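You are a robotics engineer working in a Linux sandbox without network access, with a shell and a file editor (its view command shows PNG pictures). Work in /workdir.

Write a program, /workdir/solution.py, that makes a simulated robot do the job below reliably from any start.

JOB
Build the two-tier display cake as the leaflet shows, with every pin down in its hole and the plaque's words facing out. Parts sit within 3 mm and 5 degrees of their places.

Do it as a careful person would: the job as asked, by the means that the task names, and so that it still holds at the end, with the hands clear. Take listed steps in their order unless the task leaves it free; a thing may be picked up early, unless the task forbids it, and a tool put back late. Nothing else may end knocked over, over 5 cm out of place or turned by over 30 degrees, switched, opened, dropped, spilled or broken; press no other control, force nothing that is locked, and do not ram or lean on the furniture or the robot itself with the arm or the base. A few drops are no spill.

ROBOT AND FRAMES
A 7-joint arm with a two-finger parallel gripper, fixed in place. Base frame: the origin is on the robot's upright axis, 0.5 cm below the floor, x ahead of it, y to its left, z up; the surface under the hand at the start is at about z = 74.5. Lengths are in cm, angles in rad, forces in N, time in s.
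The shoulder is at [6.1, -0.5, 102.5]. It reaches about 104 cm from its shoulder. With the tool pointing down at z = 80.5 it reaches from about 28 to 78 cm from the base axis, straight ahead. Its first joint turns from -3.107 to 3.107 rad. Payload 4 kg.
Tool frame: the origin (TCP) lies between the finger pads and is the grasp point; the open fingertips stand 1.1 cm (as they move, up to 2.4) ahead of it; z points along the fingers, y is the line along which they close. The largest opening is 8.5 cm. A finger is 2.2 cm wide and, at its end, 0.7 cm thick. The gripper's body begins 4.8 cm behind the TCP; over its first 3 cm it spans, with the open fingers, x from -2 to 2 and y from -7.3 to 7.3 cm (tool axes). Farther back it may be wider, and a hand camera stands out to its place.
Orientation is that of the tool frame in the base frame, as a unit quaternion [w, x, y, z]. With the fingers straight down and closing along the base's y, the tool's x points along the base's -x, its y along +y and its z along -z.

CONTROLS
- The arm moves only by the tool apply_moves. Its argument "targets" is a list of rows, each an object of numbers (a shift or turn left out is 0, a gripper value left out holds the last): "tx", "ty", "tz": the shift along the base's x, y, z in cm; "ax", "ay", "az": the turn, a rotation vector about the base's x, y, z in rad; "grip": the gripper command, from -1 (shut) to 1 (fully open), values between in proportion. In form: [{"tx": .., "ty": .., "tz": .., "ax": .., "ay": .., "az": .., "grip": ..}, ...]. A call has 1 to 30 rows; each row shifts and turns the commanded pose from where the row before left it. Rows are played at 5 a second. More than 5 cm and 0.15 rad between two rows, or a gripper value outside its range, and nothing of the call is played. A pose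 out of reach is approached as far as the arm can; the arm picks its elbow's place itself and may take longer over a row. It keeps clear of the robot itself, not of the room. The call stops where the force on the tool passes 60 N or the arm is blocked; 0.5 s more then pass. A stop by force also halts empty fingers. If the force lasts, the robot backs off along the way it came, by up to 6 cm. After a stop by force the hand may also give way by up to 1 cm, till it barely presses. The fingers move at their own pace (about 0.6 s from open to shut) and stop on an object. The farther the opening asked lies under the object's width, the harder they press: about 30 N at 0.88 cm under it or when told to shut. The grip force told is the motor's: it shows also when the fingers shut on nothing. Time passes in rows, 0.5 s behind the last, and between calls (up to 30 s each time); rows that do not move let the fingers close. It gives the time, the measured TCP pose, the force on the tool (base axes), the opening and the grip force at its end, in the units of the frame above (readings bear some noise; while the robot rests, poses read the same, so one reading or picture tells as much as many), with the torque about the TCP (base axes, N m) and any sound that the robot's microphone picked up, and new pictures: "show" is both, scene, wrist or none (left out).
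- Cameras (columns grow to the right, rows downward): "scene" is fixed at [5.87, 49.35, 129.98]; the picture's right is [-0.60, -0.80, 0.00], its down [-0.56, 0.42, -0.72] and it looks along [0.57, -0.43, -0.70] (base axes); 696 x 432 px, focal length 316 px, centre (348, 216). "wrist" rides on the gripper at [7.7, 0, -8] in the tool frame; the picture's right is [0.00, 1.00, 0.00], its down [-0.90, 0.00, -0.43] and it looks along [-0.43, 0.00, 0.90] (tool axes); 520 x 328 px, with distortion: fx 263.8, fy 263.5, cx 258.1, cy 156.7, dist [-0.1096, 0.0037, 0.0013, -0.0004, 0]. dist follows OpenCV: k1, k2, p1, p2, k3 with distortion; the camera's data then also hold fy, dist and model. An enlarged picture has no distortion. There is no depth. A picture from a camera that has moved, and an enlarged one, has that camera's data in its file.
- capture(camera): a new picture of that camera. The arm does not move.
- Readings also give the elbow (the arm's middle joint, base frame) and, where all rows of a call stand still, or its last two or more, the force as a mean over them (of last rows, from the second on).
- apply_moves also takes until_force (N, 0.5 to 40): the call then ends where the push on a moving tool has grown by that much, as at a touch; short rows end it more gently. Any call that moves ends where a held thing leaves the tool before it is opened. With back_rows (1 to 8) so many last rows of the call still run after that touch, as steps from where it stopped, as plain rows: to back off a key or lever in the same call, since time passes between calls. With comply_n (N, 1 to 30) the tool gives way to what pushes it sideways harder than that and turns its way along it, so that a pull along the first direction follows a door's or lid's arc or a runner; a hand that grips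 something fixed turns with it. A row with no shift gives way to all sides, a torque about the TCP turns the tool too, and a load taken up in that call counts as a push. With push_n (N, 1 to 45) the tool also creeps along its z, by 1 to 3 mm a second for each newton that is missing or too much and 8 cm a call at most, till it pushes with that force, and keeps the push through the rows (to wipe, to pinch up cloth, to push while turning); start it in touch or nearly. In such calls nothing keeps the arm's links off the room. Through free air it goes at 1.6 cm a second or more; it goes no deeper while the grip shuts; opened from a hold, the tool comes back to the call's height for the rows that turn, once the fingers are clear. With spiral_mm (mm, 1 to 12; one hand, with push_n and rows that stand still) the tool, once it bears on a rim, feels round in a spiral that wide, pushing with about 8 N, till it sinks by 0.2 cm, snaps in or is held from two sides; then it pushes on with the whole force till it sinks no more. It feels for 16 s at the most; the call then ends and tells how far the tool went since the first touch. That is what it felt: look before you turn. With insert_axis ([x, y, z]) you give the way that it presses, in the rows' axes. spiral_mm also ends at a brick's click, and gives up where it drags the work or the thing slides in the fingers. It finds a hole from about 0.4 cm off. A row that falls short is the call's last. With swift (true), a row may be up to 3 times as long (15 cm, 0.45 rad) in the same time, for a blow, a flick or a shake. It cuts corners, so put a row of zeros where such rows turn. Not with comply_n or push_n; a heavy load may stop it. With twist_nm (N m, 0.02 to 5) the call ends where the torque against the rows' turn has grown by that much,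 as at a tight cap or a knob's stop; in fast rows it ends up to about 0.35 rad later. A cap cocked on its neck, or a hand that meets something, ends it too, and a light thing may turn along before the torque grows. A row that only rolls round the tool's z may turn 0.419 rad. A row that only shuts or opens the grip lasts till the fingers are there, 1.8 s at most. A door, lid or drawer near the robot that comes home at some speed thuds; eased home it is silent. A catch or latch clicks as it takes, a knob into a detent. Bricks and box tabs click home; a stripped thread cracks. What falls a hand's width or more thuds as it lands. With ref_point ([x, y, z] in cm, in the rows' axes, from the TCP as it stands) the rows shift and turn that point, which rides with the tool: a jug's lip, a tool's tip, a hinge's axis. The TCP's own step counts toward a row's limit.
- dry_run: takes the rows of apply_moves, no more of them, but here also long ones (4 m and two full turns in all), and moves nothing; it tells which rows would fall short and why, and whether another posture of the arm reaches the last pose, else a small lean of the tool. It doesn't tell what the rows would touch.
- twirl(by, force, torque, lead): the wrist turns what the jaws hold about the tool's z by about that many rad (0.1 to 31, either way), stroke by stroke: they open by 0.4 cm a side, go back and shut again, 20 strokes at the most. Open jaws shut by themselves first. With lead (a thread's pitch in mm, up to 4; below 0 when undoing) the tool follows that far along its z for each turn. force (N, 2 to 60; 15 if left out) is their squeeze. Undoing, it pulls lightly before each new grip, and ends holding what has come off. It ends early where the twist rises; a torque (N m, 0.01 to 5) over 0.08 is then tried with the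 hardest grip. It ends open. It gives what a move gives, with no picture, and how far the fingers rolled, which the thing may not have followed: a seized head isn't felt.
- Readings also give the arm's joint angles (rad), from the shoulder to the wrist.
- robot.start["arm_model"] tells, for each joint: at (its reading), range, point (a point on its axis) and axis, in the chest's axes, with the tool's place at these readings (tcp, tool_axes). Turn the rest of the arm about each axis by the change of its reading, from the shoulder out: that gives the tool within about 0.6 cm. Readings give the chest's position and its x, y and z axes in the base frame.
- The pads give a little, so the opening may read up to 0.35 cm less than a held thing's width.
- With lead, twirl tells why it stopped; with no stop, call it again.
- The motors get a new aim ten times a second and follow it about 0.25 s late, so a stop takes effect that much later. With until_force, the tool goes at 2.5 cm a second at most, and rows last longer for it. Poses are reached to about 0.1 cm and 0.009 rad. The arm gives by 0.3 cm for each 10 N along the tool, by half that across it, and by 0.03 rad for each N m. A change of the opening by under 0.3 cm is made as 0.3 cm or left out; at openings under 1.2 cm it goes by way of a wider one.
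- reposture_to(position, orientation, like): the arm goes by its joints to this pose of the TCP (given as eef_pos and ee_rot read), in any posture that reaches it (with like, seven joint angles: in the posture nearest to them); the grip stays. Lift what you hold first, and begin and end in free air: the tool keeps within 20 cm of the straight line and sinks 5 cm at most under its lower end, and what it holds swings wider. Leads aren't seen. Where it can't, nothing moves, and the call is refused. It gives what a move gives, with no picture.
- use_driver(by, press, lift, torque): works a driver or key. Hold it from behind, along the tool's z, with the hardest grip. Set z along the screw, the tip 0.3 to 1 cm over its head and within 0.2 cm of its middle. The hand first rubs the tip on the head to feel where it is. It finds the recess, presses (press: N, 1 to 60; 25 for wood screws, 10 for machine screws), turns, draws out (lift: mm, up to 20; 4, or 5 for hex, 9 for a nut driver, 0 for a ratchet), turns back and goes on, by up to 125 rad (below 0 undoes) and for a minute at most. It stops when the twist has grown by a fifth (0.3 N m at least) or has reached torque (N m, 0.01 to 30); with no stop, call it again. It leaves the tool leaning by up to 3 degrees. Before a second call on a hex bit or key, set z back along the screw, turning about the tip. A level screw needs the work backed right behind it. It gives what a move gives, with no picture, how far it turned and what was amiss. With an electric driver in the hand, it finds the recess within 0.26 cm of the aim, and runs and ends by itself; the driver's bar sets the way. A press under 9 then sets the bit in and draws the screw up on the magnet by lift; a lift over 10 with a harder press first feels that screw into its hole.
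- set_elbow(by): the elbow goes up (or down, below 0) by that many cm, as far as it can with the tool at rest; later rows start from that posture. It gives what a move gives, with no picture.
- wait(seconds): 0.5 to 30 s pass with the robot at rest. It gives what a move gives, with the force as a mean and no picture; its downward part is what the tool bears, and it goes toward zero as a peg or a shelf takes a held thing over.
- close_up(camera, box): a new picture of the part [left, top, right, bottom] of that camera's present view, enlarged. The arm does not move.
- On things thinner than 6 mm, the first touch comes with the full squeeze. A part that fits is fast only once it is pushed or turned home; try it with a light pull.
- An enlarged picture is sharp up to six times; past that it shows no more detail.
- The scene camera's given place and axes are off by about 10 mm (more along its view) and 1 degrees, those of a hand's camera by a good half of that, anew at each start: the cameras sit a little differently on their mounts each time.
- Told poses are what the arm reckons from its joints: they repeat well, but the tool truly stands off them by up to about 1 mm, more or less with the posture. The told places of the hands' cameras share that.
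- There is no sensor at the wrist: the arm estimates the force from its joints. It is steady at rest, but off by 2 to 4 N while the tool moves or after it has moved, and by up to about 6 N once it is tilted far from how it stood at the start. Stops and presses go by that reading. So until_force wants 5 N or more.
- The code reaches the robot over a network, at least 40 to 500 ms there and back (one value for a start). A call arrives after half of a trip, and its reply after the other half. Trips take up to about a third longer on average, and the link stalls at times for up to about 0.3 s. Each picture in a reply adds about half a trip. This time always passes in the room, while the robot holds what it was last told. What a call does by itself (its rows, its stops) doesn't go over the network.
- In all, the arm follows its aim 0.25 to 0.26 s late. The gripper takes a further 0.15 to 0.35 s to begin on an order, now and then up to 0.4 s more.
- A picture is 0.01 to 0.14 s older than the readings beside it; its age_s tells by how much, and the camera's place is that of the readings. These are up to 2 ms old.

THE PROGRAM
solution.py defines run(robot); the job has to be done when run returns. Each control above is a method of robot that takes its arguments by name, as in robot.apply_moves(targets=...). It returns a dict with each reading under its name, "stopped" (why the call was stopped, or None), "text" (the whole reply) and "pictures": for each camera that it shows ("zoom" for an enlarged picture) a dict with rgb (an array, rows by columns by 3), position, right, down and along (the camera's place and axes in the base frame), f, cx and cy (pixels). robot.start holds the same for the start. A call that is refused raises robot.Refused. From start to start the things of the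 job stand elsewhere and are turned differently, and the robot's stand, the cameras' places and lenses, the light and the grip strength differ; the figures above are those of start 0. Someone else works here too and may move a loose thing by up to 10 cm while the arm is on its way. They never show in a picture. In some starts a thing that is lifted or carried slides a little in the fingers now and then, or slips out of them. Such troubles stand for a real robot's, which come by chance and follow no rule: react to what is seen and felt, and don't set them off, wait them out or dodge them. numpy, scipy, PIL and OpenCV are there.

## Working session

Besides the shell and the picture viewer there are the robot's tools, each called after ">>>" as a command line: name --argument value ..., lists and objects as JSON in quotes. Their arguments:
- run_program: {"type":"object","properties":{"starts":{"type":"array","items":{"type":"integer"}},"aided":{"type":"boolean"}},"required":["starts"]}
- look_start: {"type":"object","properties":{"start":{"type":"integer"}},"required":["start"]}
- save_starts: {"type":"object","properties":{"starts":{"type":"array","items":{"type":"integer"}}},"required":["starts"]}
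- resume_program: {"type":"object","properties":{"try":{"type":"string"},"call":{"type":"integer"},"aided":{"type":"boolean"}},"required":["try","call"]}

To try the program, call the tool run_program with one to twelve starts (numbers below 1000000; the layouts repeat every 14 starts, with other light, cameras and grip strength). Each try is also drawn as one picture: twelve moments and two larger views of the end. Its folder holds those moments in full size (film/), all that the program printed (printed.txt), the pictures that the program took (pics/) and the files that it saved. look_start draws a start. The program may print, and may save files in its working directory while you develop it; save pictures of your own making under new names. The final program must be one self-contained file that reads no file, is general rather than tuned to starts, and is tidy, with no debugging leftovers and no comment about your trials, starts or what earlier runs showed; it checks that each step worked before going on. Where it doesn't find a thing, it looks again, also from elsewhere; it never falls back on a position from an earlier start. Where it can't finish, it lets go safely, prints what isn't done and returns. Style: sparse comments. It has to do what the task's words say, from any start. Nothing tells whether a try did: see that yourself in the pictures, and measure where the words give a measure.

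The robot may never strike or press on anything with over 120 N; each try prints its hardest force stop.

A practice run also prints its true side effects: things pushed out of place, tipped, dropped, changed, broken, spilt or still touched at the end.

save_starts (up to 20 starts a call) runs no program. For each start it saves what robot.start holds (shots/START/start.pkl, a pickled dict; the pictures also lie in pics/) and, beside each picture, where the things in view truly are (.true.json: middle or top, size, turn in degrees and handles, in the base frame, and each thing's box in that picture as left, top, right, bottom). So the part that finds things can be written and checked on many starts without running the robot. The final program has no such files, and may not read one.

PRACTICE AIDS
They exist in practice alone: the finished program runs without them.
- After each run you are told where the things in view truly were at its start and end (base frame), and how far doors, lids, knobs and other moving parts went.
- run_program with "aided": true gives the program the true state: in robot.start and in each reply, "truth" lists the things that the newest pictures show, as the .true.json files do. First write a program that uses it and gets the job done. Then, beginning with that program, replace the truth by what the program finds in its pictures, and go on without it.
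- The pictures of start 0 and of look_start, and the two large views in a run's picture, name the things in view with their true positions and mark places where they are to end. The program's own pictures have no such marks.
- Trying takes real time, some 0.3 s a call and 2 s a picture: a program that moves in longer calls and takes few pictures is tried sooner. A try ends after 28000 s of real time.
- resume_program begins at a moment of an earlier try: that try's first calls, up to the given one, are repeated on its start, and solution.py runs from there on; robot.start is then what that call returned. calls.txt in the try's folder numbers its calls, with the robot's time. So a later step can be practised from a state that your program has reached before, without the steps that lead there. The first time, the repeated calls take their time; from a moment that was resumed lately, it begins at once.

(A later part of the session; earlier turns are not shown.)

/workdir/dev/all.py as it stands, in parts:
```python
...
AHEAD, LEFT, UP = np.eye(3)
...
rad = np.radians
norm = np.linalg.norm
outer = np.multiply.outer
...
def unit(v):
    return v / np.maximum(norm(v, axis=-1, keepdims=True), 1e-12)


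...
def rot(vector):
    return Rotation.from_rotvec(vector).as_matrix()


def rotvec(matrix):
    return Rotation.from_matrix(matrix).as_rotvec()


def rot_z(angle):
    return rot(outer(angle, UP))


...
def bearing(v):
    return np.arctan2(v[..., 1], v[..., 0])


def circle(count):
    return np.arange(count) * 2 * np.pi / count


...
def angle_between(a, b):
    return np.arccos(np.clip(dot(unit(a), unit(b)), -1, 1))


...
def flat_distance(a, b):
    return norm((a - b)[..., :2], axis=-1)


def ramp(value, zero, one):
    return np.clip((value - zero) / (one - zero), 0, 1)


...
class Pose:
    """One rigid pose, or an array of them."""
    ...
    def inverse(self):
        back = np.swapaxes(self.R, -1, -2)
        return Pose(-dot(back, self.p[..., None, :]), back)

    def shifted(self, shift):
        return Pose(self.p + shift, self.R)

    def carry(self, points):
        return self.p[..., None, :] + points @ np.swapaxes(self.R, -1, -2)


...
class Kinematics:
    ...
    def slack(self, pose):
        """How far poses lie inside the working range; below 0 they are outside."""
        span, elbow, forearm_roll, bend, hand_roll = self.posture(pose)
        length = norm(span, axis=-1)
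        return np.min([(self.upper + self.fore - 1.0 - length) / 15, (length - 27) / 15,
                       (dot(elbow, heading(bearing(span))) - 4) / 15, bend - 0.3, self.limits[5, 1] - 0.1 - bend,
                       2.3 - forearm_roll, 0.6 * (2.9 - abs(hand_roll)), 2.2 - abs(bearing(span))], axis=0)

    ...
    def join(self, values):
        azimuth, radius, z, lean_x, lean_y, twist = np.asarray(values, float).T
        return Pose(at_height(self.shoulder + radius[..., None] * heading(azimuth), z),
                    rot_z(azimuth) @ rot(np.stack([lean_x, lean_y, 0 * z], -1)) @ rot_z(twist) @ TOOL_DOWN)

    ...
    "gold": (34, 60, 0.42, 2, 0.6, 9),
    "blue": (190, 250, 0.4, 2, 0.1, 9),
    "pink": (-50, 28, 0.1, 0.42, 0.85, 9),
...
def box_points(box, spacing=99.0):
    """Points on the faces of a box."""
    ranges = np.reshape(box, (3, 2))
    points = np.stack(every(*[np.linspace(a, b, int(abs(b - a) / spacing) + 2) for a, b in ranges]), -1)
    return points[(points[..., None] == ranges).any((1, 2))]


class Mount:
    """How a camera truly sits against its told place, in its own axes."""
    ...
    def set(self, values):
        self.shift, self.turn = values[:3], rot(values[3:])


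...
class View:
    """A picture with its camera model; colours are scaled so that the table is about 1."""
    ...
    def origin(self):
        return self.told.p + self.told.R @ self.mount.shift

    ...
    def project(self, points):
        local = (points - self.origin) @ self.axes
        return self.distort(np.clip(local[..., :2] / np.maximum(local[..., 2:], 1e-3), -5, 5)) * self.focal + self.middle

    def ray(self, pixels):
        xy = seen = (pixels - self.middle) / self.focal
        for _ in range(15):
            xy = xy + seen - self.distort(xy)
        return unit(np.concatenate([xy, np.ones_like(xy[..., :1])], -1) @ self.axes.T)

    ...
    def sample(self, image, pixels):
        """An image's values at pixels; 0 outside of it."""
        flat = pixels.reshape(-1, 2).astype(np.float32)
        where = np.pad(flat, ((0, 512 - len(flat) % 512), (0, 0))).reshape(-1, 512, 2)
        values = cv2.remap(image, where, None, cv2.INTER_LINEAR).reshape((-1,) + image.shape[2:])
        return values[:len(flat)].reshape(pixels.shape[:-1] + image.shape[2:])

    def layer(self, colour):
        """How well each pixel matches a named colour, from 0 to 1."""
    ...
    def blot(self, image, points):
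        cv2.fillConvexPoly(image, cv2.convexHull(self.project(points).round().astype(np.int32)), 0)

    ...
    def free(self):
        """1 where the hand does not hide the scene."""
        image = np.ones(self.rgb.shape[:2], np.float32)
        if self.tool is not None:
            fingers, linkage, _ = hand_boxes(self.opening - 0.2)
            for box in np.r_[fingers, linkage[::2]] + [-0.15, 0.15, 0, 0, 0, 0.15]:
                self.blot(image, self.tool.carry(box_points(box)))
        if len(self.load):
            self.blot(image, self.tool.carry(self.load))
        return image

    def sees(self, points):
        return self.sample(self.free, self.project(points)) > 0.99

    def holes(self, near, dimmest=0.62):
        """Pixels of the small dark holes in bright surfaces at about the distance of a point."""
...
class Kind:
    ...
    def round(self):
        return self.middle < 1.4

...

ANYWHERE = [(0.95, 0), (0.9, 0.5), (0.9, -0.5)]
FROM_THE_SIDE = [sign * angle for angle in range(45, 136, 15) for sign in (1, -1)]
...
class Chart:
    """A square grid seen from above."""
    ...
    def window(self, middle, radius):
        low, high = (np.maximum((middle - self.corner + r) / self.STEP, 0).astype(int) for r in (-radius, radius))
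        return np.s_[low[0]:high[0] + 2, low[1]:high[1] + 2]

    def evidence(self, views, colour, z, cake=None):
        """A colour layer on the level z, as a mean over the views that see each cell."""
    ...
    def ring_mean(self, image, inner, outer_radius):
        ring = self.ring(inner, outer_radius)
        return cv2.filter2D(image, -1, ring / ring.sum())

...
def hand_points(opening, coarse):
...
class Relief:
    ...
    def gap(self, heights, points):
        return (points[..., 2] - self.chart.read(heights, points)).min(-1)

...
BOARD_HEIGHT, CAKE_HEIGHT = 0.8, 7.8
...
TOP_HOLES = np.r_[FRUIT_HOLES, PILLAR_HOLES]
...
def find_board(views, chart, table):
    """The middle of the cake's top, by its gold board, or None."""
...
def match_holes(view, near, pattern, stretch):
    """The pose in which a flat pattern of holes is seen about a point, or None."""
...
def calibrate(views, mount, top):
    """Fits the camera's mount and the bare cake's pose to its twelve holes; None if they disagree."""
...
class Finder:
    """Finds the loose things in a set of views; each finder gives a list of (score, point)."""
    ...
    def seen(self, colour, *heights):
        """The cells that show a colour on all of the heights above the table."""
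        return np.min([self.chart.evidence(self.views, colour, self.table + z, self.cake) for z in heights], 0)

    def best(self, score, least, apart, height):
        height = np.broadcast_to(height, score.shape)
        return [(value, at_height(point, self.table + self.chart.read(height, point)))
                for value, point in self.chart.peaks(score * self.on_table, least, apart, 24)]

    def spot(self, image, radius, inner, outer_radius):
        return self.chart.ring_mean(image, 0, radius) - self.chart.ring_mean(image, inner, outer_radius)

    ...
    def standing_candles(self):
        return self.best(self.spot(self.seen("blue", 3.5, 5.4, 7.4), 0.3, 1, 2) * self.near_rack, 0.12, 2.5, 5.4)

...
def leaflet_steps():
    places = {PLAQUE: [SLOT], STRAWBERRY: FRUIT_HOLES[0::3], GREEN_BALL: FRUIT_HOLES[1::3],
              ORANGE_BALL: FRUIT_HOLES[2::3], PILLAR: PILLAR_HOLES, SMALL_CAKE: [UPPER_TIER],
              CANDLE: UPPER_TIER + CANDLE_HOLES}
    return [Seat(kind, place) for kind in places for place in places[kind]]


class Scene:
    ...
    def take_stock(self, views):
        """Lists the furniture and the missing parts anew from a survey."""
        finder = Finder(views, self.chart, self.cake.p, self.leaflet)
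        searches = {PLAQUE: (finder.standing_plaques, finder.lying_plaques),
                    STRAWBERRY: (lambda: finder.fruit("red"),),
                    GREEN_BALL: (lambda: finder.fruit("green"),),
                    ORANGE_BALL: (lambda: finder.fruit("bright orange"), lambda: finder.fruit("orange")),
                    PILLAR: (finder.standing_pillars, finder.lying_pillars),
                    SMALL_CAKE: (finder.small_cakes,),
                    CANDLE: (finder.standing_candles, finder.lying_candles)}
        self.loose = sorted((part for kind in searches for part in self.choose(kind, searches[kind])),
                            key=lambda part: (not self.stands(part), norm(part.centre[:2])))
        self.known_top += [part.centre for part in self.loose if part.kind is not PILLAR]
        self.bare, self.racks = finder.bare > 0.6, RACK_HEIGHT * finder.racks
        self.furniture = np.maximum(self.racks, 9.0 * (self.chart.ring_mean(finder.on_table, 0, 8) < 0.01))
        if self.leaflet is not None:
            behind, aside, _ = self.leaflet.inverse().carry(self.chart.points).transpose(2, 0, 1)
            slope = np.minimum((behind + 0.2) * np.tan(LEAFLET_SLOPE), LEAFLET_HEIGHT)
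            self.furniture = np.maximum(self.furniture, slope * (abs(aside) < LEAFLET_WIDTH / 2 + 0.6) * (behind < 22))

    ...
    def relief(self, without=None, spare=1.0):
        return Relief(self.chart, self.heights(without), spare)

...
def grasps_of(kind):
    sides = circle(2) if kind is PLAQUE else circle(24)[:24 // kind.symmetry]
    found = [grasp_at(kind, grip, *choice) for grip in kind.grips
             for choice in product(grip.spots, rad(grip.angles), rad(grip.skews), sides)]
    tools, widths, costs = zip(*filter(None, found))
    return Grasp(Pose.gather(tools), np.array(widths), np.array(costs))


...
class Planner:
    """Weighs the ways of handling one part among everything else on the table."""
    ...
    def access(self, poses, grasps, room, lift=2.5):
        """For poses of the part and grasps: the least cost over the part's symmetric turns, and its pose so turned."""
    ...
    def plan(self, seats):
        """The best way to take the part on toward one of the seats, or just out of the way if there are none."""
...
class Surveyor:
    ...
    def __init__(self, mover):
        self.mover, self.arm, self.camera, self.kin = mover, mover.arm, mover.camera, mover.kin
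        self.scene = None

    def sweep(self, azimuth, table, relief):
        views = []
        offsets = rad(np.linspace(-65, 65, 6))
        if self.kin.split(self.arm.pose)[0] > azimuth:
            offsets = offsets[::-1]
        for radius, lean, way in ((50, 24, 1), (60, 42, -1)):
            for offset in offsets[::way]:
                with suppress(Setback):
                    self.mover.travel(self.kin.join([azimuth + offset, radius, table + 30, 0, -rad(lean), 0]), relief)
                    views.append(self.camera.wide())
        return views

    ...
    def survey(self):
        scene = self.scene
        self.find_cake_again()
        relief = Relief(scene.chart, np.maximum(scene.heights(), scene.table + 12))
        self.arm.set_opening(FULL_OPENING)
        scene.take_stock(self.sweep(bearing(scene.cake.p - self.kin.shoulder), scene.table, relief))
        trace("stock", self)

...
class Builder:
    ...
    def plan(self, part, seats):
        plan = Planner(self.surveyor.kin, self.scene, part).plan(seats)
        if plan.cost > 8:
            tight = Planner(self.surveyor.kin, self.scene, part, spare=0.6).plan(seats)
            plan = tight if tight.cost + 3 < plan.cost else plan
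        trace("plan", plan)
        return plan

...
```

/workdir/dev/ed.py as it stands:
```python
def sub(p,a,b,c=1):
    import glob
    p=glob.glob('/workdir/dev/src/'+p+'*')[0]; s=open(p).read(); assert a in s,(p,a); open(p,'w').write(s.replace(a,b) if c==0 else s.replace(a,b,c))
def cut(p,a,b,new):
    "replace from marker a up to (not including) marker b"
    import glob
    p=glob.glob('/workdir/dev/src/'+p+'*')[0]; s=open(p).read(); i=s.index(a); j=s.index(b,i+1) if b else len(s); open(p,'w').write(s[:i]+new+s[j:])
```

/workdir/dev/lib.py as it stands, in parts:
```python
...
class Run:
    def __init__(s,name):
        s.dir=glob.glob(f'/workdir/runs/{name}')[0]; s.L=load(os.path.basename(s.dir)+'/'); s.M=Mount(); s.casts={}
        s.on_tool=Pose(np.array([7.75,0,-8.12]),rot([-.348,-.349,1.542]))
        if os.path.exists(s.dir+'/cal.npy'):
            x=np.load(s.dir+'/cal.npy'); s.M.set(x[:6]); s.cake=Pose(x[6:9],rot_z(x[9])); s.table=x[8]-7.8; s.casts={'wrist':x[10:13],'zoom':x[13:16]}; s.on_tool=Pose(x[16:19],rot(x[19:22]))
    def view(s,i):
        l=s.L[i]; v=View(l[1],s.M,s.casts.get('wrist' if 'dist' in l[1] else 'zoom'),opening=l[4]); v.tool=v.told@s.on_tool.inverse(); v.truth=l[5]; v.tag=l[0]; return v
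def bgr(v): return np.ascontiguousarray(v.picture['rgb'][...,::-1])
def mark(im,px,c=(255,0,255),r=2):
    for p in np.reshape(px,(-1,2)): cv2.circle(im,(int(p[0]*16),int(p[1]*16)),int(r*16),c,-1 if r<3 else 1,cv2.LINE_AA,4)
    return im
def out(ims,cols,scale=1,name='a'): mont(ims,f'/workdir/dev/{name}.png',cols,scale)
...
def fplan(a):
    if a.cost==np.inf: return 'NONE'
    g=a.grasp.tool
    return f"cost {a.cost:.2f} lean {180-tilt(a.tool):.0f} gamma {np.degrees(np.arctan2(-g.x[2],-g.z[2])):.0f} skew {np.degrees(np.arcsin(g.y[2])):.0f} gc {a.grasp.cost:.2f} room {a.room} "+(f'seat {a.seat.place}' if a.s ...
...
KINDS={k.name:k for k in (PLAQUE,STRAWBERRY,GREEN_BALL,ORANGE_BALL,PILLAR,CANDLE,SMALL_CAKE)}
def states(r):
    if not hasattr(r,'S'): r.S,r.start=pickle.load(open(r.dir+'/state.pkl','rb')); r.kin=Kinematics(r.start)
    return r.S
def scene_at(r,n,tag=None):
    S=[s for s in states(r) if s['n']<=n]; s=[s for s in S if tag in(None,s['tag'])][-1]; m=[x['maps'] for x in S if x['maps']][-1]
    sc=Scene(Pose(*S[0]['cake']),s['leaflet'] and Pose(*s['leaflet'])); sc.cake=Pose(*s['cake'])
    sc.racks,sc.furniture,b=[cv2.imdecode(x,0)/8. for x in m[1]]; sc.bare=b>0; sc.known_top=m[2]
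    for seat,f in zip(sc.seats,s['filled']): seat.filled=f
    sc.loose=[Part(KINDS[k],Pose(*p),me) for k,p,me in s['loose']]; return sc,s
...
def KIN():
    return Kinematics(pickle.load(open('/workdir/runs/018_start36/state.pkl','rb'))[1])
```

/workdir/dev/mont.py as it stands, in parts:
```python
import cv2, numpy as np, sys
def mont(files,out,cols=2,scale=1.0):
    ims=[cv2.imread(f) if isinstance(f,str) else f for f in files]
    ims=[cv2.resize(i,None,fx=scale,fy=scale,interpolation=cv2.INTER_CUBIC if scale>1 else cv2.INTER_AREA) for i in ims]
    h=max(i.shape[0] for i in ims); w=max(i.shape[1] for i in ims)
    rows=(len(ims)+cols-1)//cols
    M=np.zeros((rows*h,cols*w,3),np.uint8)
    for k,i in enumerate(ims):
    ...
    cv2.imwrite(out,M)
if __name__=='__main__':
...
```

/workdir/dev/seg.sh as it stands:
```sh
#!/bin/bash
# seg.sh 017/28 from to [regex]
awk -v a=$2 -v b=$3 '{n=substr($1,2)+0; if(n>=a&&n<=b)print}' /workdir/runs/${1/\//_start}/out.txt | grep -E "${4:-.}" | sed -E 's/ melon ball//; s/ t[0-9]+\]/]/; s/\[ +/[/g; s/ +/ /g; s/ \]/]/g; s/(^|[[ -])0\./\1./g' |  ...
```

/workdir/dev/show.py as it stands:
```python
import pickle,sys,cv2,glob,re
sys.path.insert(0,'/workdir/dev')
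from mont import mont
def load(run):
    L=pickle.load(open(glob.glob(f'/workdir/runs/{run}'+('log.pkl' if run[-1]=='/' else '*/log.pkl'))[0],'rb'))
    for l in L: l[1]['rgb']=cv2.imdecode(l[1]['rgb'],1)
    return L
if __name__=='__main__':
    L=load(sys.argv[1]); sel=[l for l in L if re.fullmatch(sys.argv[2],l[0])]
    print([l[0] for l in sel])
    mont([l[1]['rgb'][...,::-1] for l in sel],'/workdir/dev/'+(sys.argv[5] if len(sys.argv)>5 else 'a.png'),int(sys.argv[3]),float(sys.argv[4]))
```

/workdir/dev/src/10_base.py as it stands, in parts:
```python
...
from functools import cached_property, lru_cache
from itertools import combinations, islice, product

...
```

```bash
cd /workdir; cat > dev/t3.py <<'EOF'
from lib import *
import lib
r=Run('022_start39'); sc,s=scene_at(r,356,'plan'); kin=r.kin; part=sc.loose[-1]
print(part.centre,flat_distance(part.centre,kin.shoulder),part.pose.z,unit(part.centre-kin.shoulder),(sc.leaflet.inverse()@Pose(part.centre)).p,sc.leaflet.x,kin.upper+kin.fore,kin.hand,kin.shoulder,sc.table)
g=grasps_of(part.kind); pose=part.pose; pose=Pose(pose.p, rot_z(bearing(pose.z)) @ rot(angle_between(pose.z, UP) * LEFT))
T=(pose@Pose(R=rot_z(circle(24))))[:,None]@g.tool[None]
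lean=np.arccos(-T.z[...,2]); slant=abs(T.y[...,2]); ok=(lean<rad(75))&(slant<.27); T=T[ok]; W=np.broadcast_to(g.width,ok.shape)[ok]
sl=np.minimum(kin.slack(T),kin.slack(T.shifted(2.5*UP))); print(len(sl),(sl>-.02).sum())
T=T[sl>-.02]; R=sc.relief(part,.6)
f,rest=hand_points(3.3,False); a,b=R.gap(R.tight,T.carry(f)),R.gap(R.near,T.carry(rest)); print((a>-.02).sum(),(b>.36).sum(),((a>-.02)&(b>.36)).sum(), np.degrees(np.arccos(-T.z[:,2])).min())
for sp in (1,.6):
    P=Planner(kin,sc,part,sp); print([np.isfinite(P.access(pose[None],g,room)[0]).sum() for room in (1.3,.6)])
out([bgr(r.view(i)) for i in (118,119,120)],3,.7)
EOF
python3 dev/t3.py; grep -h "measured green.*\[6[12]" -A3 runs/0*_start39/out.txt | cut -c1-170
```

```text
[61.9  64.88 74.98] 85.64170491077273 [-0.31 -0.46 -0.83] [ 0.62  0.72 -0.31] [-0.55 18.25  1.23] [0.96 0.29 0.  ] 73.52471870462597 30.950008077544652 [  6.02  -0.01 102.48] 73.75572092854857
2068 293
0 77 0 23.880271880233803
[np.int64(0), np.int64(0)]
[np.int64(0), np.int64(0)]
[356 p120 t801] measured green melon ball [61.9  64.88 74.98] tilt 146.5 <true [-0.07 -0.04  0.16] tilt 143> 3
[356 p120 t801] plan NONE
[356 p120 t801] SETBACK a green melon ball cannot be gripped where it lies
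[364 p124 t821] track 48 48 [-0.05 -0.04 -0.03] [0.07 0.08 0.08 0.09]
--
[395 p139 t884] measured green melon ball [61.9  64.88 74.98] tilt 146.9 <true [-0.06 -0.03  0.16] tilt 143> 3
[395 p139 t884] plan NONE
[395 p139 t884] SETBACK a green melon ball cannot be gripped where it lies
[403 p143 t904] track 47 48 [ 0.01  0.01 -0.02] [0.08 0.09 0.09 0.1 ]
--
[434 p158 t970] measured green melon ball [61.91 64.88 74.97] tilt 146.6 <true [-0.07 -0.03  0.17] tilt 143> 3
[434 p158 t970] plan NONE
[434 p158 t970] SETBACK a green melon ball cannot be gripped where it lies
[435 p158 t977] END 6 real 732 cpu 96
```

View /workdir/dev/a.png

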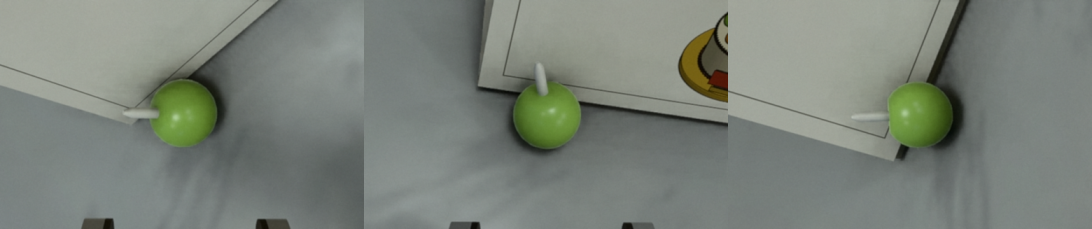

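```bash
cd /workdir/dev && python3 - <<'EOF'
from ed import *
sub('40_','ANYWHERE = [(0.95, 0), (0.9, 0.5), (0.9, -0.5)]','ANYWHERE = [(0.95, 0), (0.9, 0.5), (0.9, -0.5), (0.45, 0.4), (0.45, -0.4)]')
sub('76_','(behind + 0.2) * np.tan','behind * np.tan')
EOF
cd ..; cat > dev/t3.py <<'EOF'
from lib import *
r=Run('022_start39'); sc,s=scene_at(r,356,'plan'); kin=r.kin; part=sc.loose[-1]
behind, aside, _ = sc.leaflet.inverse().carry(sc.chart.points).transpose(2, 0, 1)
for off in (.2,0):
    m=(abs(aside)<22)&(behind>-.5)&(behind<10); sc.furniture[m]=np.maximum((behind+off)*1.732,0)[m]*(abs(aside)<21.6)[m]
    for sp in (1,.6):
        t=time.time(); print(off,sp,fplan(Planner(kin,sc,part,sp).plan([s for s in sc.seats if s.kind is part.kind and not s.filled])),time.time()-t)
EOF
python3 dev/t3.py; for k in orange straw; do python3 dev/t_mc.py $k 100 0 | grep -E "NONE|none"; done
```

```text
0.2 1 NONE 0.4974405765533447
0.2 0.6 cost 9.29 lean 54 gamma 98 skew 28 gc 1.32 room 1.3 HOP [30.19 42.8  75.  ] tilt 85.0 1.5279769897460938
0 1 NONE 0.14343833923339844
0 0.6 cost 8.97 lean 54 gamma 98 skew 28 gc 1.32 room 1.3 HOP [30.19 42.8  75.  ] tilt 85.0 1.5581321716308594
35 14.0 111 R 80.0 leaflet [ -4. -12.] 0.6 NONE
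36 11.0 60 R 48.0 leaflet [-28.  -6.] 0.6 NONE
35 11.0 180 R 80.0 leaflet [-5. -6.] 0.6 NONE
60 none 3 tight 7 direct 12.0
28 11.0 110 R 62.0 leaflet [-10. -14.] 0.6 NONE
36 11.0 87 R 48.0 leaflet [-28.  -6.] 0.6 NONE
39 11.0 110 R 64.0 leaflet [-17.   3.] 0.6 NONE
35 11.0 110 R 80.0 leaflet [-5. -6.] 0.6 NONE
28 11.0 110 R 45.0 leaflet [-30.  -8.] 0.6 NONE
53 none 5 tight 9 direct 8.0
```

```bash
cd /workdir; cat > dev/t_fb.py <<'EOF'
from lib import *
# finder benchmark: t_fb.py glob method kindname
meth,kn=sys.argv[2:4]; k=KINDS[kn]
for d in sorted(glob.glob('/workdir/runs/'+sys.argv[1])):
    if not os.path.exists(d+"/state.pkl"): continue
    r=Run(os.path.basename(d)); o=[]; prev=None
    for s in states(r):
        if s['tag'] not in('scene','stock'): continue
        n=sum(not f for f,x in zip(s['filled'],leaflet_steps()) if x.kind is k)
        if not n or n==prev: continue
        prev=n; i=s['pic']
        while 'sweep' not in r.L[i][0]: i-=1
        idx=list(range(i+1,i+5)) if s['tag']=='scene' else []
        while 'sweep' in r.L[i][0]: idx.append(i); i-=1
        cake=Pose(*s['cake']); F=Finder([r.view(i) for i in idx],Chart(cake.p,72),cake.p,s['leaflet'] and Pose(*s['leaflet']))
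        sc=np.array([x[0] for x in getattr(F,meth)()]+[0]*8); o.append(f"{s['n']}:{sc[:n]}|{sc[n]:.2f}".replace('0.','.'))
    print(d[-11:],*o,flush=True)
EOF
(python3 dev/t_fb.py '022*' standing_candles candle > /tmp/a.txt &  python3 dev/t_fb.py '022*' standing_pillars pillar > /tmp/b.txt; wait); cat /tmp/a.txt /tmp/b.txt; dev/seg.sh 022/44 0 92 | cut -c1-100
```

```text
022_start29 41:[.78 .71 .71 .7  .67 .6 ]|.00
022_start35 44:[.35 .32 .31 .29 .29 .26]|.00
022_start37 42:[.71 .68 .67 .62 .61 .57]|.13
022_start39 42:[.78 .7  .69 .65 .58 .56]|.00
022_start40 43:[.77 .76 .6  .59 .57 .53]|.00
022_start41 42:[.71 .71 .62 .62 .6  .56]|.18
022_start42 41:[.87 .83 .79 .77 .75 .74]|.00
022_start44 92:[.36 .29 .28 .26 .22 .21]|.00 728:[.24 .15]|.00 792:[.22]|.15
022_start29 41:[.47 .46 .  ]|.00
022_start35 44:[.46 .41 .34]|.17
022_start37 42:[.76 .57 .  ]|.00 499:[0]|.00
022_start39 42:[.71 .65 .57]|.19
022_start40 43:[.52 .51 .49]|.00
022_start41 42:[.79 .75 .49]|.00
022_start42 41:[.81 .62 .62]|.00
022_start44 92:[.48 .47 .47]|.00 506:[.46 .36]|.22
[2 p1] reposture_to [1.51 .57 .01 .92 -.01 1.65 .01]
[5 p2] set_elbow [1.25 .37 -1.09 1.71 .53 .89 -.46]
[8 p3] set_elbow [.95 .28 -.83 1.72 .35 .83 -.3]
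[31 p14] set_elbow [1.18 .33 -.99 1.72 .45 .84 -.38]
[92 p45] slot [.07 .03 2.93]
[92 p45] scene [42.7 46.85 81.12] -160.6 pilla[39.2 7.4 77.]; candl[48.7 4.6 78.7]; candl[48. 19.4 7
```

```bash
cd /workdir; cat > dev/t3.py <<'EOF'
from lib import *
ims=[]
for n,idx,pt in (('022_start44',range(275,287),[51.2,10.1,78.7]),('022_start44',range(27,39),[49.7,14.6,78.7]),('022_start35',range(2,14),[61.1,18.6,79.2])):
    r=Run(n); pt=np.array(pt); V=[v for v in map(r.view,idx) if v.sees(pt[None])[0]][:2]; print(r.casts)
    for v in V:
        c=v.project(pt); k=5; M=np.array([[k,0,110-k*c[0]],[0,k,110-k*c[1]]])
        ims.append(np.vstack([cv2.warpAffine(x,M,(220,220),flags=0) for x in (bgr(v),cv2.cvtColor((v.layer('blue')*v.free*200+55*v.free).astype(np.uint8),8))]))
        print(cv2.cvtColor(v.sample(v.rgb,v.project(pt+outer([-1.9,0,2],UP)))[None],cv2.COLOR_RGB2HSV).ravel())
out(ims,6)
EOF
python3 dev/t3.py
```

```text
{'wrist': array([159. , 154.5, 157.5]), 'zoom': array([134., 131., 129.])}
[240.44   0.07   0.9  247.7    0.15   0.75 356.18   0.16   0.8 ]
[19.49  0.26  0.18 21.59  0.25  0.17 20.57  0.25  0.17]
{'wrist': array([159. , 154.5, 157.5]), 'zoom': array([134., 131., 129.])}
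[218.28   0.61   0.53 217.91   0.59   0.68 217.18   0.59   0.79]
{'wrist': array([192.5, 183. , 175. ]), 'zoom': array([184., 188., 174.])}
[219.38   0.53   0.53 221.58   0.36   0.83   0.     0.     0.  ]
[218.93   0.51   0.62 218.26   0.56   0.72 216.39   0.58   0.86]
```

View /workdir/dev/a.png

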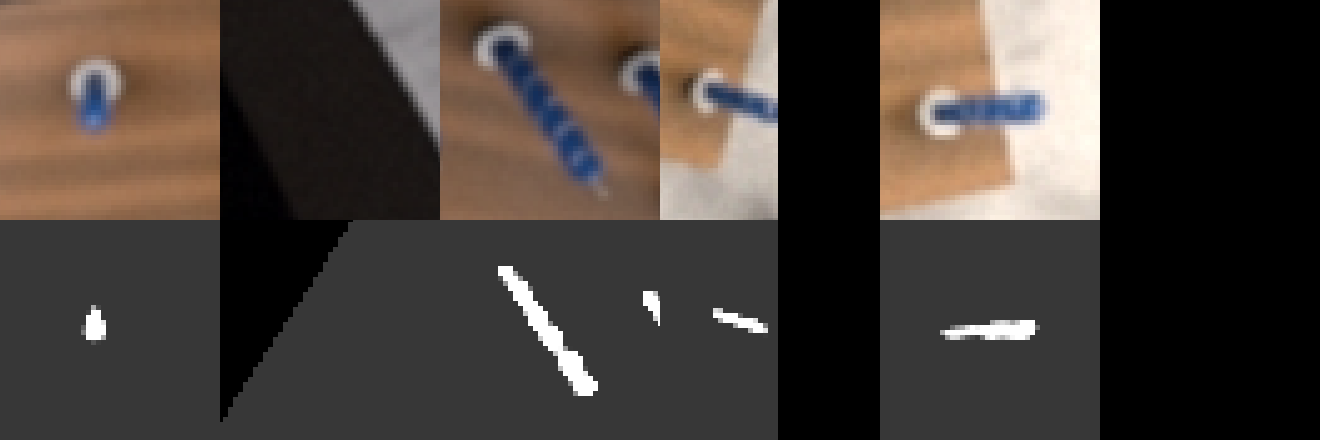

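```bash
cd /workdir; cat > dev/t3.py <<'EOF'
from lib import *
ims=[]
r=Run('022_start44')
W=[i for i,l in enumerate(r.L) if 'dist' in l[1] and 'start' not in l[0]]
for want in (8.5,4.,2.6,.8):
    i=min(W[5:],key=lambda i:abs(r.L[i][4]-want)); v=r.view(i); im=(255*(bgr(v)/255.)**.6).astype(np.uint8); print(v.opening)
    cv2.drawContours(im,cv2.findContours((v.free<.5).astype(np.uint8),0,1)[0],-1,(0,255,255),1); ims.append(im[120:])
out(ims,2)
EOF
python3 dev/t3.py
```

```text
8.51
3.46
2.59
0.8
```

View /workdir/dev/a.png

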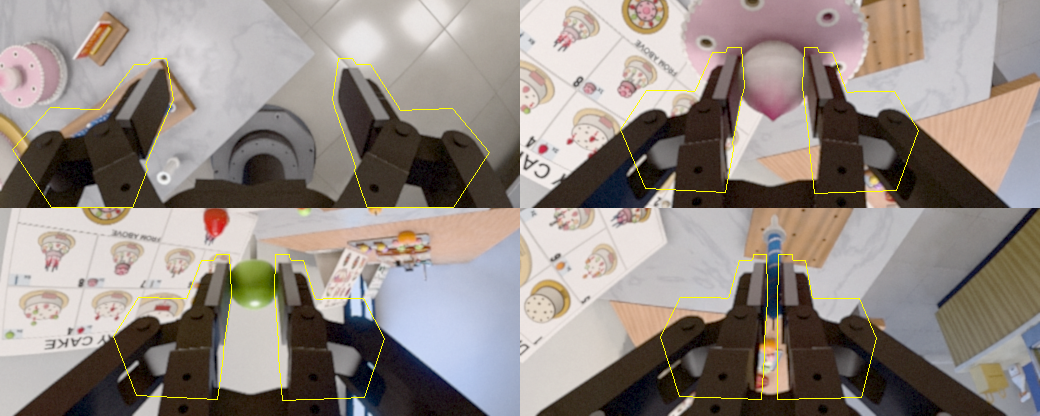

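```bash
cd /workdir/dev && python3 - <<'EOF'
from ed import *
sub('30_','''                self.blot(image, self.tool.carry(box_points(box)))
''','''                self.blot(image, self.tool.carry(box_points(box)))
            self.blot(image, self.tool.carry(box_points([1.8, 1.8, -8, 8, -5.5, -3.7], 2)))
            for _, x, _, y, _, z in linkage[::2]:
                self.blot(image, self.tool.carry(np.array([[x, y, z - 0.1], [x, y, -4.4], [x, 9.5 * np.sign(y), -4.0]])))
''')
sub('30_','"blue": (190, 250, 0.4, 2, 0.1, 9)','"blue": (190, 255, 0.3, 2, 0.1, 9)')
sub('85_','((50, 24, 1), (60, 42, -1))','((46, 0, 1), (50, 24, -1), (60, 42, 1))')
sub('85_','''        scene.take_stock(self.sweep(bearing(scene.cake.p - self.kin.shoulder), scene.table, relief))''',
'''        azimuth = bearing(scene.cake.p - self.kin.shoulder) + next(self.sweep_turns)
        scene.take_stock(self.sweep(azimuth, scene.table, relief))''')
sub('85_','''        self.scene = None
''','''        self.scene, self.sweep_turns = None, cycle(rad([8, -8, 0, 20, -20]))
''')
EOF
cd ..; grep -n "itertools" dev/src/10_base.py; sed -i 's/from itertools import combinations, /from itertools import combinations, cycle, /' dev/src/10_base.py;  (python3 dev/t_fb.py '022*' standing_candles candle > /tmp/a.txt &  python3 dev/t_fb.py '022*' standing_pillars pillar > /tmp/b.txt; wait); cat /tmp/a.txt /tmp/b.txt; python3 dev/t_pil.py '0[12][1789]_*' candle | grep -v " 17\.[0-9]* new"; sed -i 's/(8.5,4.,2.6,.8)/(8.5,2.6)/' dev/t3.py; python3 dev/t3.py
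```

```text
5:from itertools import combinations, islice, product
022_start29 41:[.89 .88 .84 .82 .82 .78]|.00
022_start35 44:[.71 .65 .61 .57 .56 .55]|.00
022_start37 42:[.94 .8  .78 .76 .75 .72]|.00
022_start39 42:[.88 .87 .85 .81 .79 .  ]|.00
022_start40 43:[.91 .88 .86 .85 .75 .74]|.00
022_start41 42:[.85 .83 .79 .78 .77 .7 ]|.21
022_start42 41:[.92 .89 .89 .88 .86 .85]|.00
022_start44 92:[.49 .48 .45 .41 .33 .31]|.00 728:[.15 .  ]|.00 792:[.22]|.15
022_start29 41:[.47 .46 .21]|.00
022_start35 44:[.41 .41 .36]|.17
022_start37 42:[.47 .39 .  ]|.00 499:[0]|.00
022_start39 42:[.62 .61 .57]|.21
022_start40 43:[.55 .5  .46]|.17
022_start41 42:[.66 .61 .43]|.16
022_start42 41:[.8  .62 .6 ]|.00
022_start44 92:[.53 .48 .33]|.00 506:[.46 .22]|.00
018_start30 653 [223, 222] old [nan nan] 2.3389466592188057 new [nan nan] 2.4544540085525597 near [nan nan]
021_start34 714 [230, 229] old [-0.  -0.2] 2.4884863353905615 new [ 0.04 -0.1 ] 2.363697618370864 near [ 0.17 -0.04]
73 [0.05 0.03 9.   9.   0.37 0.24]
8.51
2.59
```

View /workdir/dev/a.png

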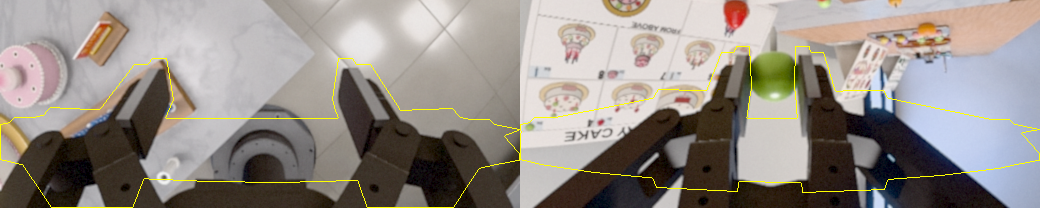

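```bash
cd /workdir/dev && python3 - <<'EOF'
from ed import *
cut('30_','''            self.blot(image, self.tool.carry(box_points([1.8, 1.8''','''        if len(self.load):''','''            self.blot(image, self.tool.carry(box_points([2.2, 2.2, -3, 3, -5.5, -3.9])))
            for _, x, _, y, _, z in linkage[::2]:
                outer_link = np.array([[x, abs(y), z - 0.3], [2.2, 5.8, -4.7], [2.2, 5.8, -5.5], [2.2, 2, -5.5]])
                self.blot(image, self.tool.carry(outer_link * [1, np.sign(y), 1]))
''')
EOF
cd ..;  (python3 dev/t_fb.py '022*' standing_candles candle > /tmp/a.txt &  python3 dev/t_fb.py '022*' standing_pillars pillar > /tmp/b.txt; wait); cat /tmp/a.txt /tmp/b.txt; cat >> dev/t3.py <<'EOF'
for n in (728,792):
    sc,s=scene_at(r,n,'stock'); F=Finder([r.view(i) for i in range(s['pic']-11,s['pic']+1)],sc.chart,sc.cake.p,sc.leaflet)
    print([(round(float(a),2),b) for a,b in F.standing_candles()])
    w=sc.chart.window(np.array([42,32,0]),33)
    ims.append(cv2.resize((np.dstack([F.seen('blue',5.4),F.racks*.5,F.seen('wood',.1,1.9)])[w]*255).astype(np.uint8)[::-1,::-1][60:166],(520,208)))
out(ims,2)
EOF
python3 dev/t3.py
```

```text
022_start29 41:[.89 .88 .83 .82 .82 .78]|.00
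022_start35 44:[.61 .59 .58 .57 .56 .55]|.00
022_start37 42:[.87 .84 .8  .78 .75 .72]|.00
022_start39 42:[.88 .87 .86 .82 .81 .81]|.00
022_start40 43:[.88 .88 .86 .85 .75 .74]|.00
022_start41 42:[.85 .83 .79 .78 .77 .71]|.21
022_start42 41:[.93 .92 .9  .89 .89 .86]|.00
022_start44 92:[.49 .48 .45 .41 .35 .33]|.00 728:[.15 .14]|.00 792:[.21]|.15
022_start29 41:[.47 .46 .  ]|.00
022_start35 44:[.41 .41 .36]|.22
022_start37 42:[.65 .39 .  ]|.00 499:[0]|.00
022_start39 42:[.65 .61 .57]|.19
022_start40 43:[.52 .5  .45]|.00
022_start41 42:[.7  .61 .43]|.25
022_start42 41:[.81 .62 .62]|.00
022_start44 92:[.48 .47 .34]|.22 506:[.46 .23]|.22
8.51
2.59
[(0.15, array([36.45, 64.6 , 78.77]))]
[(0.21, array([32.2 , 58.85, 78.86])), (0.15, array([36.2 , 65.1 , 78.86])), (0.14, array([36.95, 62.6 , 78.86]))]
```

View /workdir/dev/a.png

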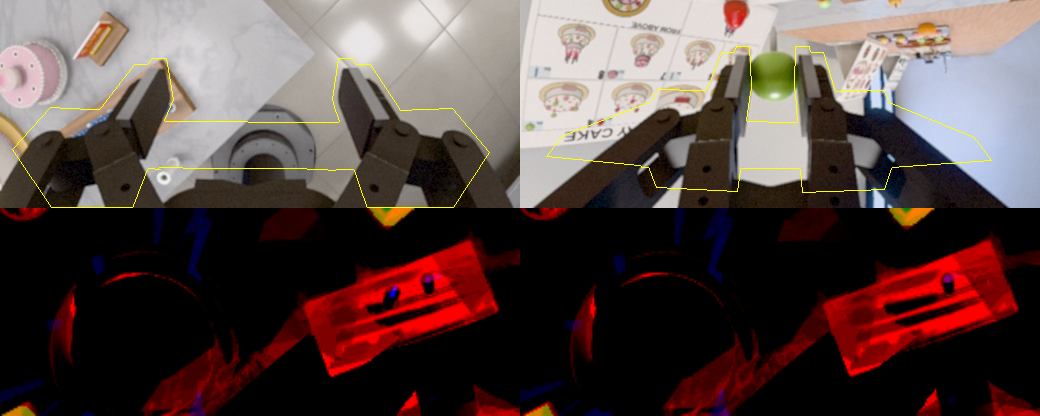

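```bash
cd /workdir; cat > dev/t4.py <<'EOF'
from lib import *
for n in (44,29,35,42):
    r=Run(f'022_start{n}'); v=r.view(3); print(v.tool.inverse().carry(v.origin[None]),r.on_tool.p,v.focal)
r=Run('022_start44'); v=r.view(3); T=v.tool.inverse(); o=T.carry(v.origin[None])[0]
for px in ([200,299],[305,299],[160,325],[0,290],[40,250],[0,327],[115,240],[215,305]):
    d=T.R@v.ray(np.array(px,float)); print(px,[o+d*(x-o[0])/d[0] for x in (1.4,1.9)])
for n in (728,):
    sc,s=scene_at(r,n,'stock'); F=Finder([r.view(i) for i in range(s['pic']-11,s['pic']+1)],sc.chart,sc.cake.p,sc.leaflet)
    out([(np.dstack([F.bare,F.on_table*.5,F.seen('wood',.1,1.9)>.45])*255).astype(np.uint8)[::-1,::-1][100:500,100:]],1)
EOF
python3 dev/t4.py
```

```text
[[ 7.67  0.37 -9.52]] [ 7.72 -0.03 -8.08] [263.8 263.5]
[[ 7.32 -0.1  -7.45]] [ 7.76  0.02 -8.12] [263.8 263.5]
[[ 7.6  -0.18 -8.59]] [ 7.76 -0.01 -8.11] [263.8 263.5]
[[ 6.49 -0.45 -6.69]] [ 7.75 -0.04 -8.08] [263.8 263.5]
[200, 299] [array([ 1.4 , -1.18, -5.18]), array([ 1.9 , -1.06, -5.52])]
[305, 299] [array([ 1.4 ,  1.57, -5.16]), array([ 1.9 ,  1.47, -5.51])]
[160, 325] [array([ 1.4 , -2.03, -5.95]), array([ 1.9 , -1.84, -6.23])]
[0, 290] [array([ 1.4 , -7.24, -5.58]), array([ 1.9 , -6.64, -5.89])]
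[40, 250] [array([ 1.4 , -6.99, -3.79]), array([ 1.9 , -6.4 , -4.25])]
[0, 327] [array([ 1.4 , -6.36, -6.73]), array([ 1.9 , -5.82, -6.96])]
[115, 240] [array([ 1.4 , -4.52, -3.1 ]), array([ 1.9 , -4.13, -3.61])]
[215, 305] [array([ 1.4 , -0.76, -5.34]), array([ 1.9 , -0.67, -5.67])]
```

View /workdir/dev/a.png

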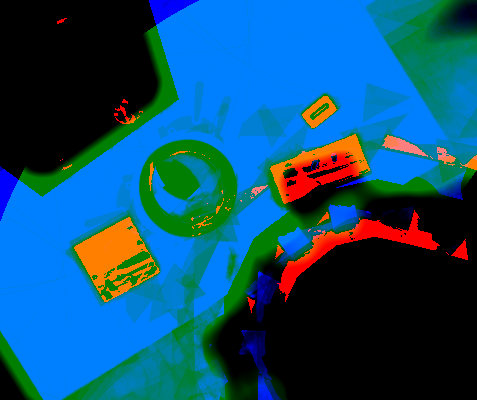

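```bash
cd /workdir/dev && python3 - <<'EOF'
from ed import *
sub('30_','[2.2, 2.2, -3, 3, -5.5, -3.9]','[2, 2, -3, 3, -7.8, -5.4]')
sub('30_','[[x, abs(y), z - 0.3], [2.2, 5.8, -4.7], [2.2, 5.8, -5.5], [2.2, 2, -5.5]]','[[x, abs(y), z - 0.3], [x, abs(y) / 2 + 4, -6], [x, 6.5, -7.8], [x, 1, -7.8]]')
sub('72_','''        return self.best(self.spot(self.seen("blue", 3.5, 5.4, 7.4), 0.3, 1, 2) * self.near_rack, 0.12, 2.5, 5.4)''',
'''        blue = self.spot(self.seen("blue", 3.5, 5.4, 7.4), 0.3, 1, 2)
        return self.best(blue * np.where(self.near_rack, 1, 0.5) * (self.from_cake > 12), 0.2, 2.5, 5.4)''')
EOF
cd ..;  (python3 dev/t_fb.py '022*' standing_candles candle > /tmp/a.txt &  python3 dev/t_fb.py '022*' standing_pillars pillar > /tmp/b.txt; wait); cat /tmp/a.txt /tmp/b.txt; cat > dev/t3.py <<'EOF'
from lib import *
ims=[]
for n in (44,42):
  r=Run(f'022_start{n}')
  W=[i for i,l in enumerate(r.L) if 'dist' in l[1] and 'start' not in l[0]]
  for want in (8.5,2.6):
    i=min(W[5:],key=lambda i:abs(r.L[i][4]-want)); v=r.view(i); im=(255*(bgr(v)/255.)**.6).astype(np.uint8)
    cv2.drawContours(im,cv2.findContours((v.free<.5).astype(np.uint8),1,1)[0],-1,(0,255,255),1); ims.append(im[150:])
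out(ims,2)
EOF
python3 dev/t3.py
```

```text
022_start29 41:[.89 .88 .83 .82 .8  .78]|.43
022_start35 44:[.68 .61 .61 .57 .56 .48]|.39
022_start37 42:[.87 .84 .8  .77 .74 .7 ]|.00
022_start39 42:[.89 .82 .81 .81 .8  .73]|.31
022_start40 43:[.88 .88 .82 .76 .75 .75]|.00
022_start41 42:[.85 .83 .79 .78 .76 .72]|.21
022_start42 41:[.93 .92 .89 .87 .87 .84]|.00
022_start44 92:[.69 .69 .64 .56 .56 .54]|.00 728:[.67 .3 ]|.00 792:[.5]|.21
022_start29 41:[.47 .46 .  ]|.00
022_start35 44:[.46 .41 .34]|.17
022_start37 42:[.76 .57 .  ]|.00 499:[0]|.00
022_start39 42:[.71 .65 .57]|.00
022_start40 43:[.52 .51 .49]|.00
022_start41 42:[.79 .75 .49]|.00
022_start42 41:[.81 .62 .62]|.00
022_start44 92:[.73 .51 .44]|.28 506:[.46 .  ]|.00
```

View /workdir/dev/a.png

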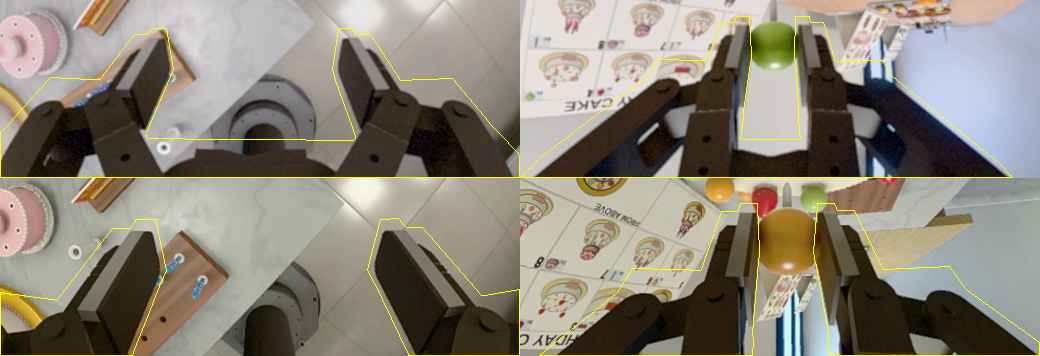

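```bash
cd /workdir/dev && python3 - <<'EOF'
from ed import *
sub('72_','np.where(self.near_rack, 1, 0.5)','np.where(self.near_rack, 1, 0.35)')
sub('72_','(self.from_cake > 12), 0.2, 2.5, 5.4)','(self.from_cake > 12), 0.14, 2.5, 5.4)')
EOF
cd ..; cat > dev/t3.py <<'EOF'
from lib import *
import lib
kin=KIN(); print([kin.slack(kin.join([.5,r,104,0,-rad(l),0])) for r,l in ((46,0),(50,24),(60,42))])
LS=lib.least_squares
def f(*a,**k): x=LS(*a,**k); print('  p92',np.percentile(abs(x.fun),[50,80,92]),len(x.fun),x.x[:3]); return x
lib.least_squares=f
r=Run('022_start44'); r.M.set(np.zeros(6)); V=[r.view(i) for i in range(2,18)]; top=find_board(V[:12],Chart(30*AHEAD,90),74.5); print(top,r.cake.p,np.degrees(bearing(r.cake.x))%120)
for v in V:
    p=match_holes(v,top,TOP_HOLES,.15); print(len(v.holes(top)),p and (p.p[:2],round(np.degrees(bearing(p.x))%120)),end='; ')
print(calibrate(V,r.M,top))
out([mark(bgr(v),v.holes(top)) for v in V[12:]],2,.8)
EOF
python3 dev/t3.py
```

```text
[np.float64(0.5869472761607613), np.float64(0.2755809552443164), np.float64(0.012136161821057478)]
None [42.7  46.85 81.12] 79.42826594297372Traceback (most recent call last):
  File "/workdir/dev/t3.py", line 9, in <module>
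    p=match_holes(v,top,TOP_HOLES,.15); print(len(v.holes(top)),p and (p.p[:2],round(np.degrees(bearing(p.x))%120)),end='; ')
  File "/workdir/dev/all.py", line 989, in match_holes
    points = view.on_level(view.holes(near), near[2])
                           ~~~~~~~~~~^^^^^^
  File "/workdir/dev/all.py", line 443, in holes
    scale = self.scale(near)
  File "/workdir/dev/all.py", line 395, in scale
    return self.focal[0] / max((point - self.origin) @ self.axes[:, 2], 4.0)
                                ~~~~~~^~~~~~~~~~~~~
TypeError: unsupported operand type(s) for -: 'NoneType' and 'float'
```

View /workdir/dev/a.png

```text
The path /workdir/dev/a.png does not exist. Please provide a valid path.
```

```bash
cd /workdir; cat > dev/t3.py <<'EOF'
from lib import *
chart=Chart(30*AHEAD,90); table=74.5
def sc(views,true):
    gold = chart.evidence(views, "gold", table + BOARD_HEIGHT)
    cream = (ramp(chart.evidence(views, "light", table + CAKE_HEIGHT), 0.85, 1.1)* (1 - chart.evidence(views, "gold", table + CAKE_HEIGHT)))
    rim = chart.ring_mean(gold, 10.2, 11.9) - chart.ring_mean(gold, 12.1, 13.8); c=chart.ring_mean(cream, 0, 8); s=rim*ramp(c,.1,.4); near=flat_distance(chart.points,true)<4
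    return np.array([rim[near].max(),c[near].max(),chart.evidence(views, "light", table + CAKE_HEIGHT)[near].mean(),s[near].max(),s[flat_distance(chart.points,true)>14].max(),rim[flat_distance(chart.points,true)>14].max()])
for n in ['022_start%d'%n for n in(44,29,35,37,39,40,41,42)]+['021_start%d'%n for n in(31,34,36,38)]:
    r=Run(n); m=np.degrees(norm(rotvec(r.M.turn))); r.M.set(np.zeros(6)); r.casts={}
    o=[View(l[1],Mount()) for l in r.L[:2] if 'scene' in l[0]]
    print(n,round(m,1),sc([r.view(i) for i in range(2,14)],r.cake.p),sc(o,r.cake.p))
EOF
python3 dev/t3.py
```

```text
022_start44 0.4 [0.2  0.99 1.42 0.2  0.16 0.16] [0.36 0.98 1.28 0.36 0.08 0.08]
022_start29 0.5 [0.63 0.99 1.44 0.63 0.24 0.27] [0.59 1.   1.44 0.59 0.26 0.26]
022_start35 0.6 [0.34 0.98 1.23 0.34 0.13 0.13] [0.52 0.97 1.3  0.52 0.07 0.09]
022_start37 0.6 [0.62 0.96 1.34 0.62 0.2  0.2 ] [0.6  0.98 1.52 0.6  0.17 0.28]
022_start39 0.4 [0.62 0.98 1.45 0.62 0.1  0.1 ] [0.56 0.99 1.5  0.56 0.17 0.17]
022_start40 1.0 [0.49 0.91 1.07 0.49 0.13 0.22] [0.43 0.97 1.19 0.43 0.11 0.27]
022_start41 1.1 [0.62 0.99 1.52 0.62 0.06 0.08] [0.55 0.99 1.67 0.55 0.13 0.14]
022_start42 0.4 [0.63 0.98 1.59 0.63 0.1  0.11] [0.6  0.99 1.86 0.6  0.24 0.24]
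021_start31 0.5 [0.58 0.98 1.24 0.58 0.04 0.06] [0.61 1.   1.44 0.61 0.14 0.14]
021_start34 0.7 [0.57 0.99 1.46 0.57 0.08 0.08] [0.41 0.98 1.44 0.41 0.1  0.1 ]
021_start36 0.7 [0.59 0.9  1.13 0.59 0.09 0.09] [0.82 0.97 1.4  0.82 0.1  0.1 ]
021_start38 0.6 [0.49 0.98 1.39 0.49 0.09 0.09] [0.6  0.98 1.48 0.6  0.12 0.12]
```

```bash
cd /workdir; sed -i 's/^chart=Chart/COLOURS["gold"]=eval(sys.argv[1])\nchart=Chart/; s/    print(n,round(m,1),\(.*\),sc(o,r.cake.p))/    print(n[-2:],\1[3:5],sc(o,r.cake.p)[3:5],end="; ")/' dev/t3.py; (python3 dev/t3.py '(28,62,.4,2,.6,9)' > /tmp/a.txt & python3 dev/t3.py '(24,62,.4,2,.8,9)' > /tmp/b.txt; wait); cat /tmp/a.txt; echo; cat /tmp/b.txt; grep -n '"gold"' dev/src/*.py | cut -c1-60
```

```text
44 [0.23 0.16] [0.41 0.1 ]; 29 [0.64 0.24] [0.59 0.28]; 35 [0.36 0.16] [0.58 0.16]; 37 [0.64 0.22] [0.6 0.2]; 39 [0.63 0.11] [0.55 0.17]; 40 [0.52 0.21] [0.45 0.11]; 41 [0.62 0.13] [0.52 0.28]; 42 [0.64 0.11] [0.62 0.24]; 31 [0.56 0.06] [0.57 0.16]; 34 [0.58 0.11] [0.45 0.22]; 36 [0.6  0.19] [0.83 0.25]; 38 [0.52 0.1 ] [0.6  0.25]; 
44 [0.22 0.2 ] [0.41 0.13]; 29 [0.65 0.24] [0.58 0.2 ]; 35 [0.39 0.11] [0.58 0.11]; 37 [0.66 0.24] [0.6  0.12]; 39 [0.63 0.1 ] [0.54 0.18]; 40 [0.49 0.08] [0.45 0.08]; 41 [0.63 0.11] [0.52 0.13]; 42 [0.64 0.11] [0.61 0.24]; 31 [0.49 0.08] [0.53 0.12]; 34 [0.57 0.07] [0.44 0.11]; 36 [0.57 0.05] [0.83 0.18]; 38 [0.54 0.1 ] [0.6  0.18]; dev/src/30_view.py:8:    "gold": (34, 60, 0.42, 2, 0.6, 9),
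dev/src/70_cake.py:15:    gold = chart.evidence(views, "gold
dev/src/70_cake.py:17:             * (1 - chart.evidence(vie
```

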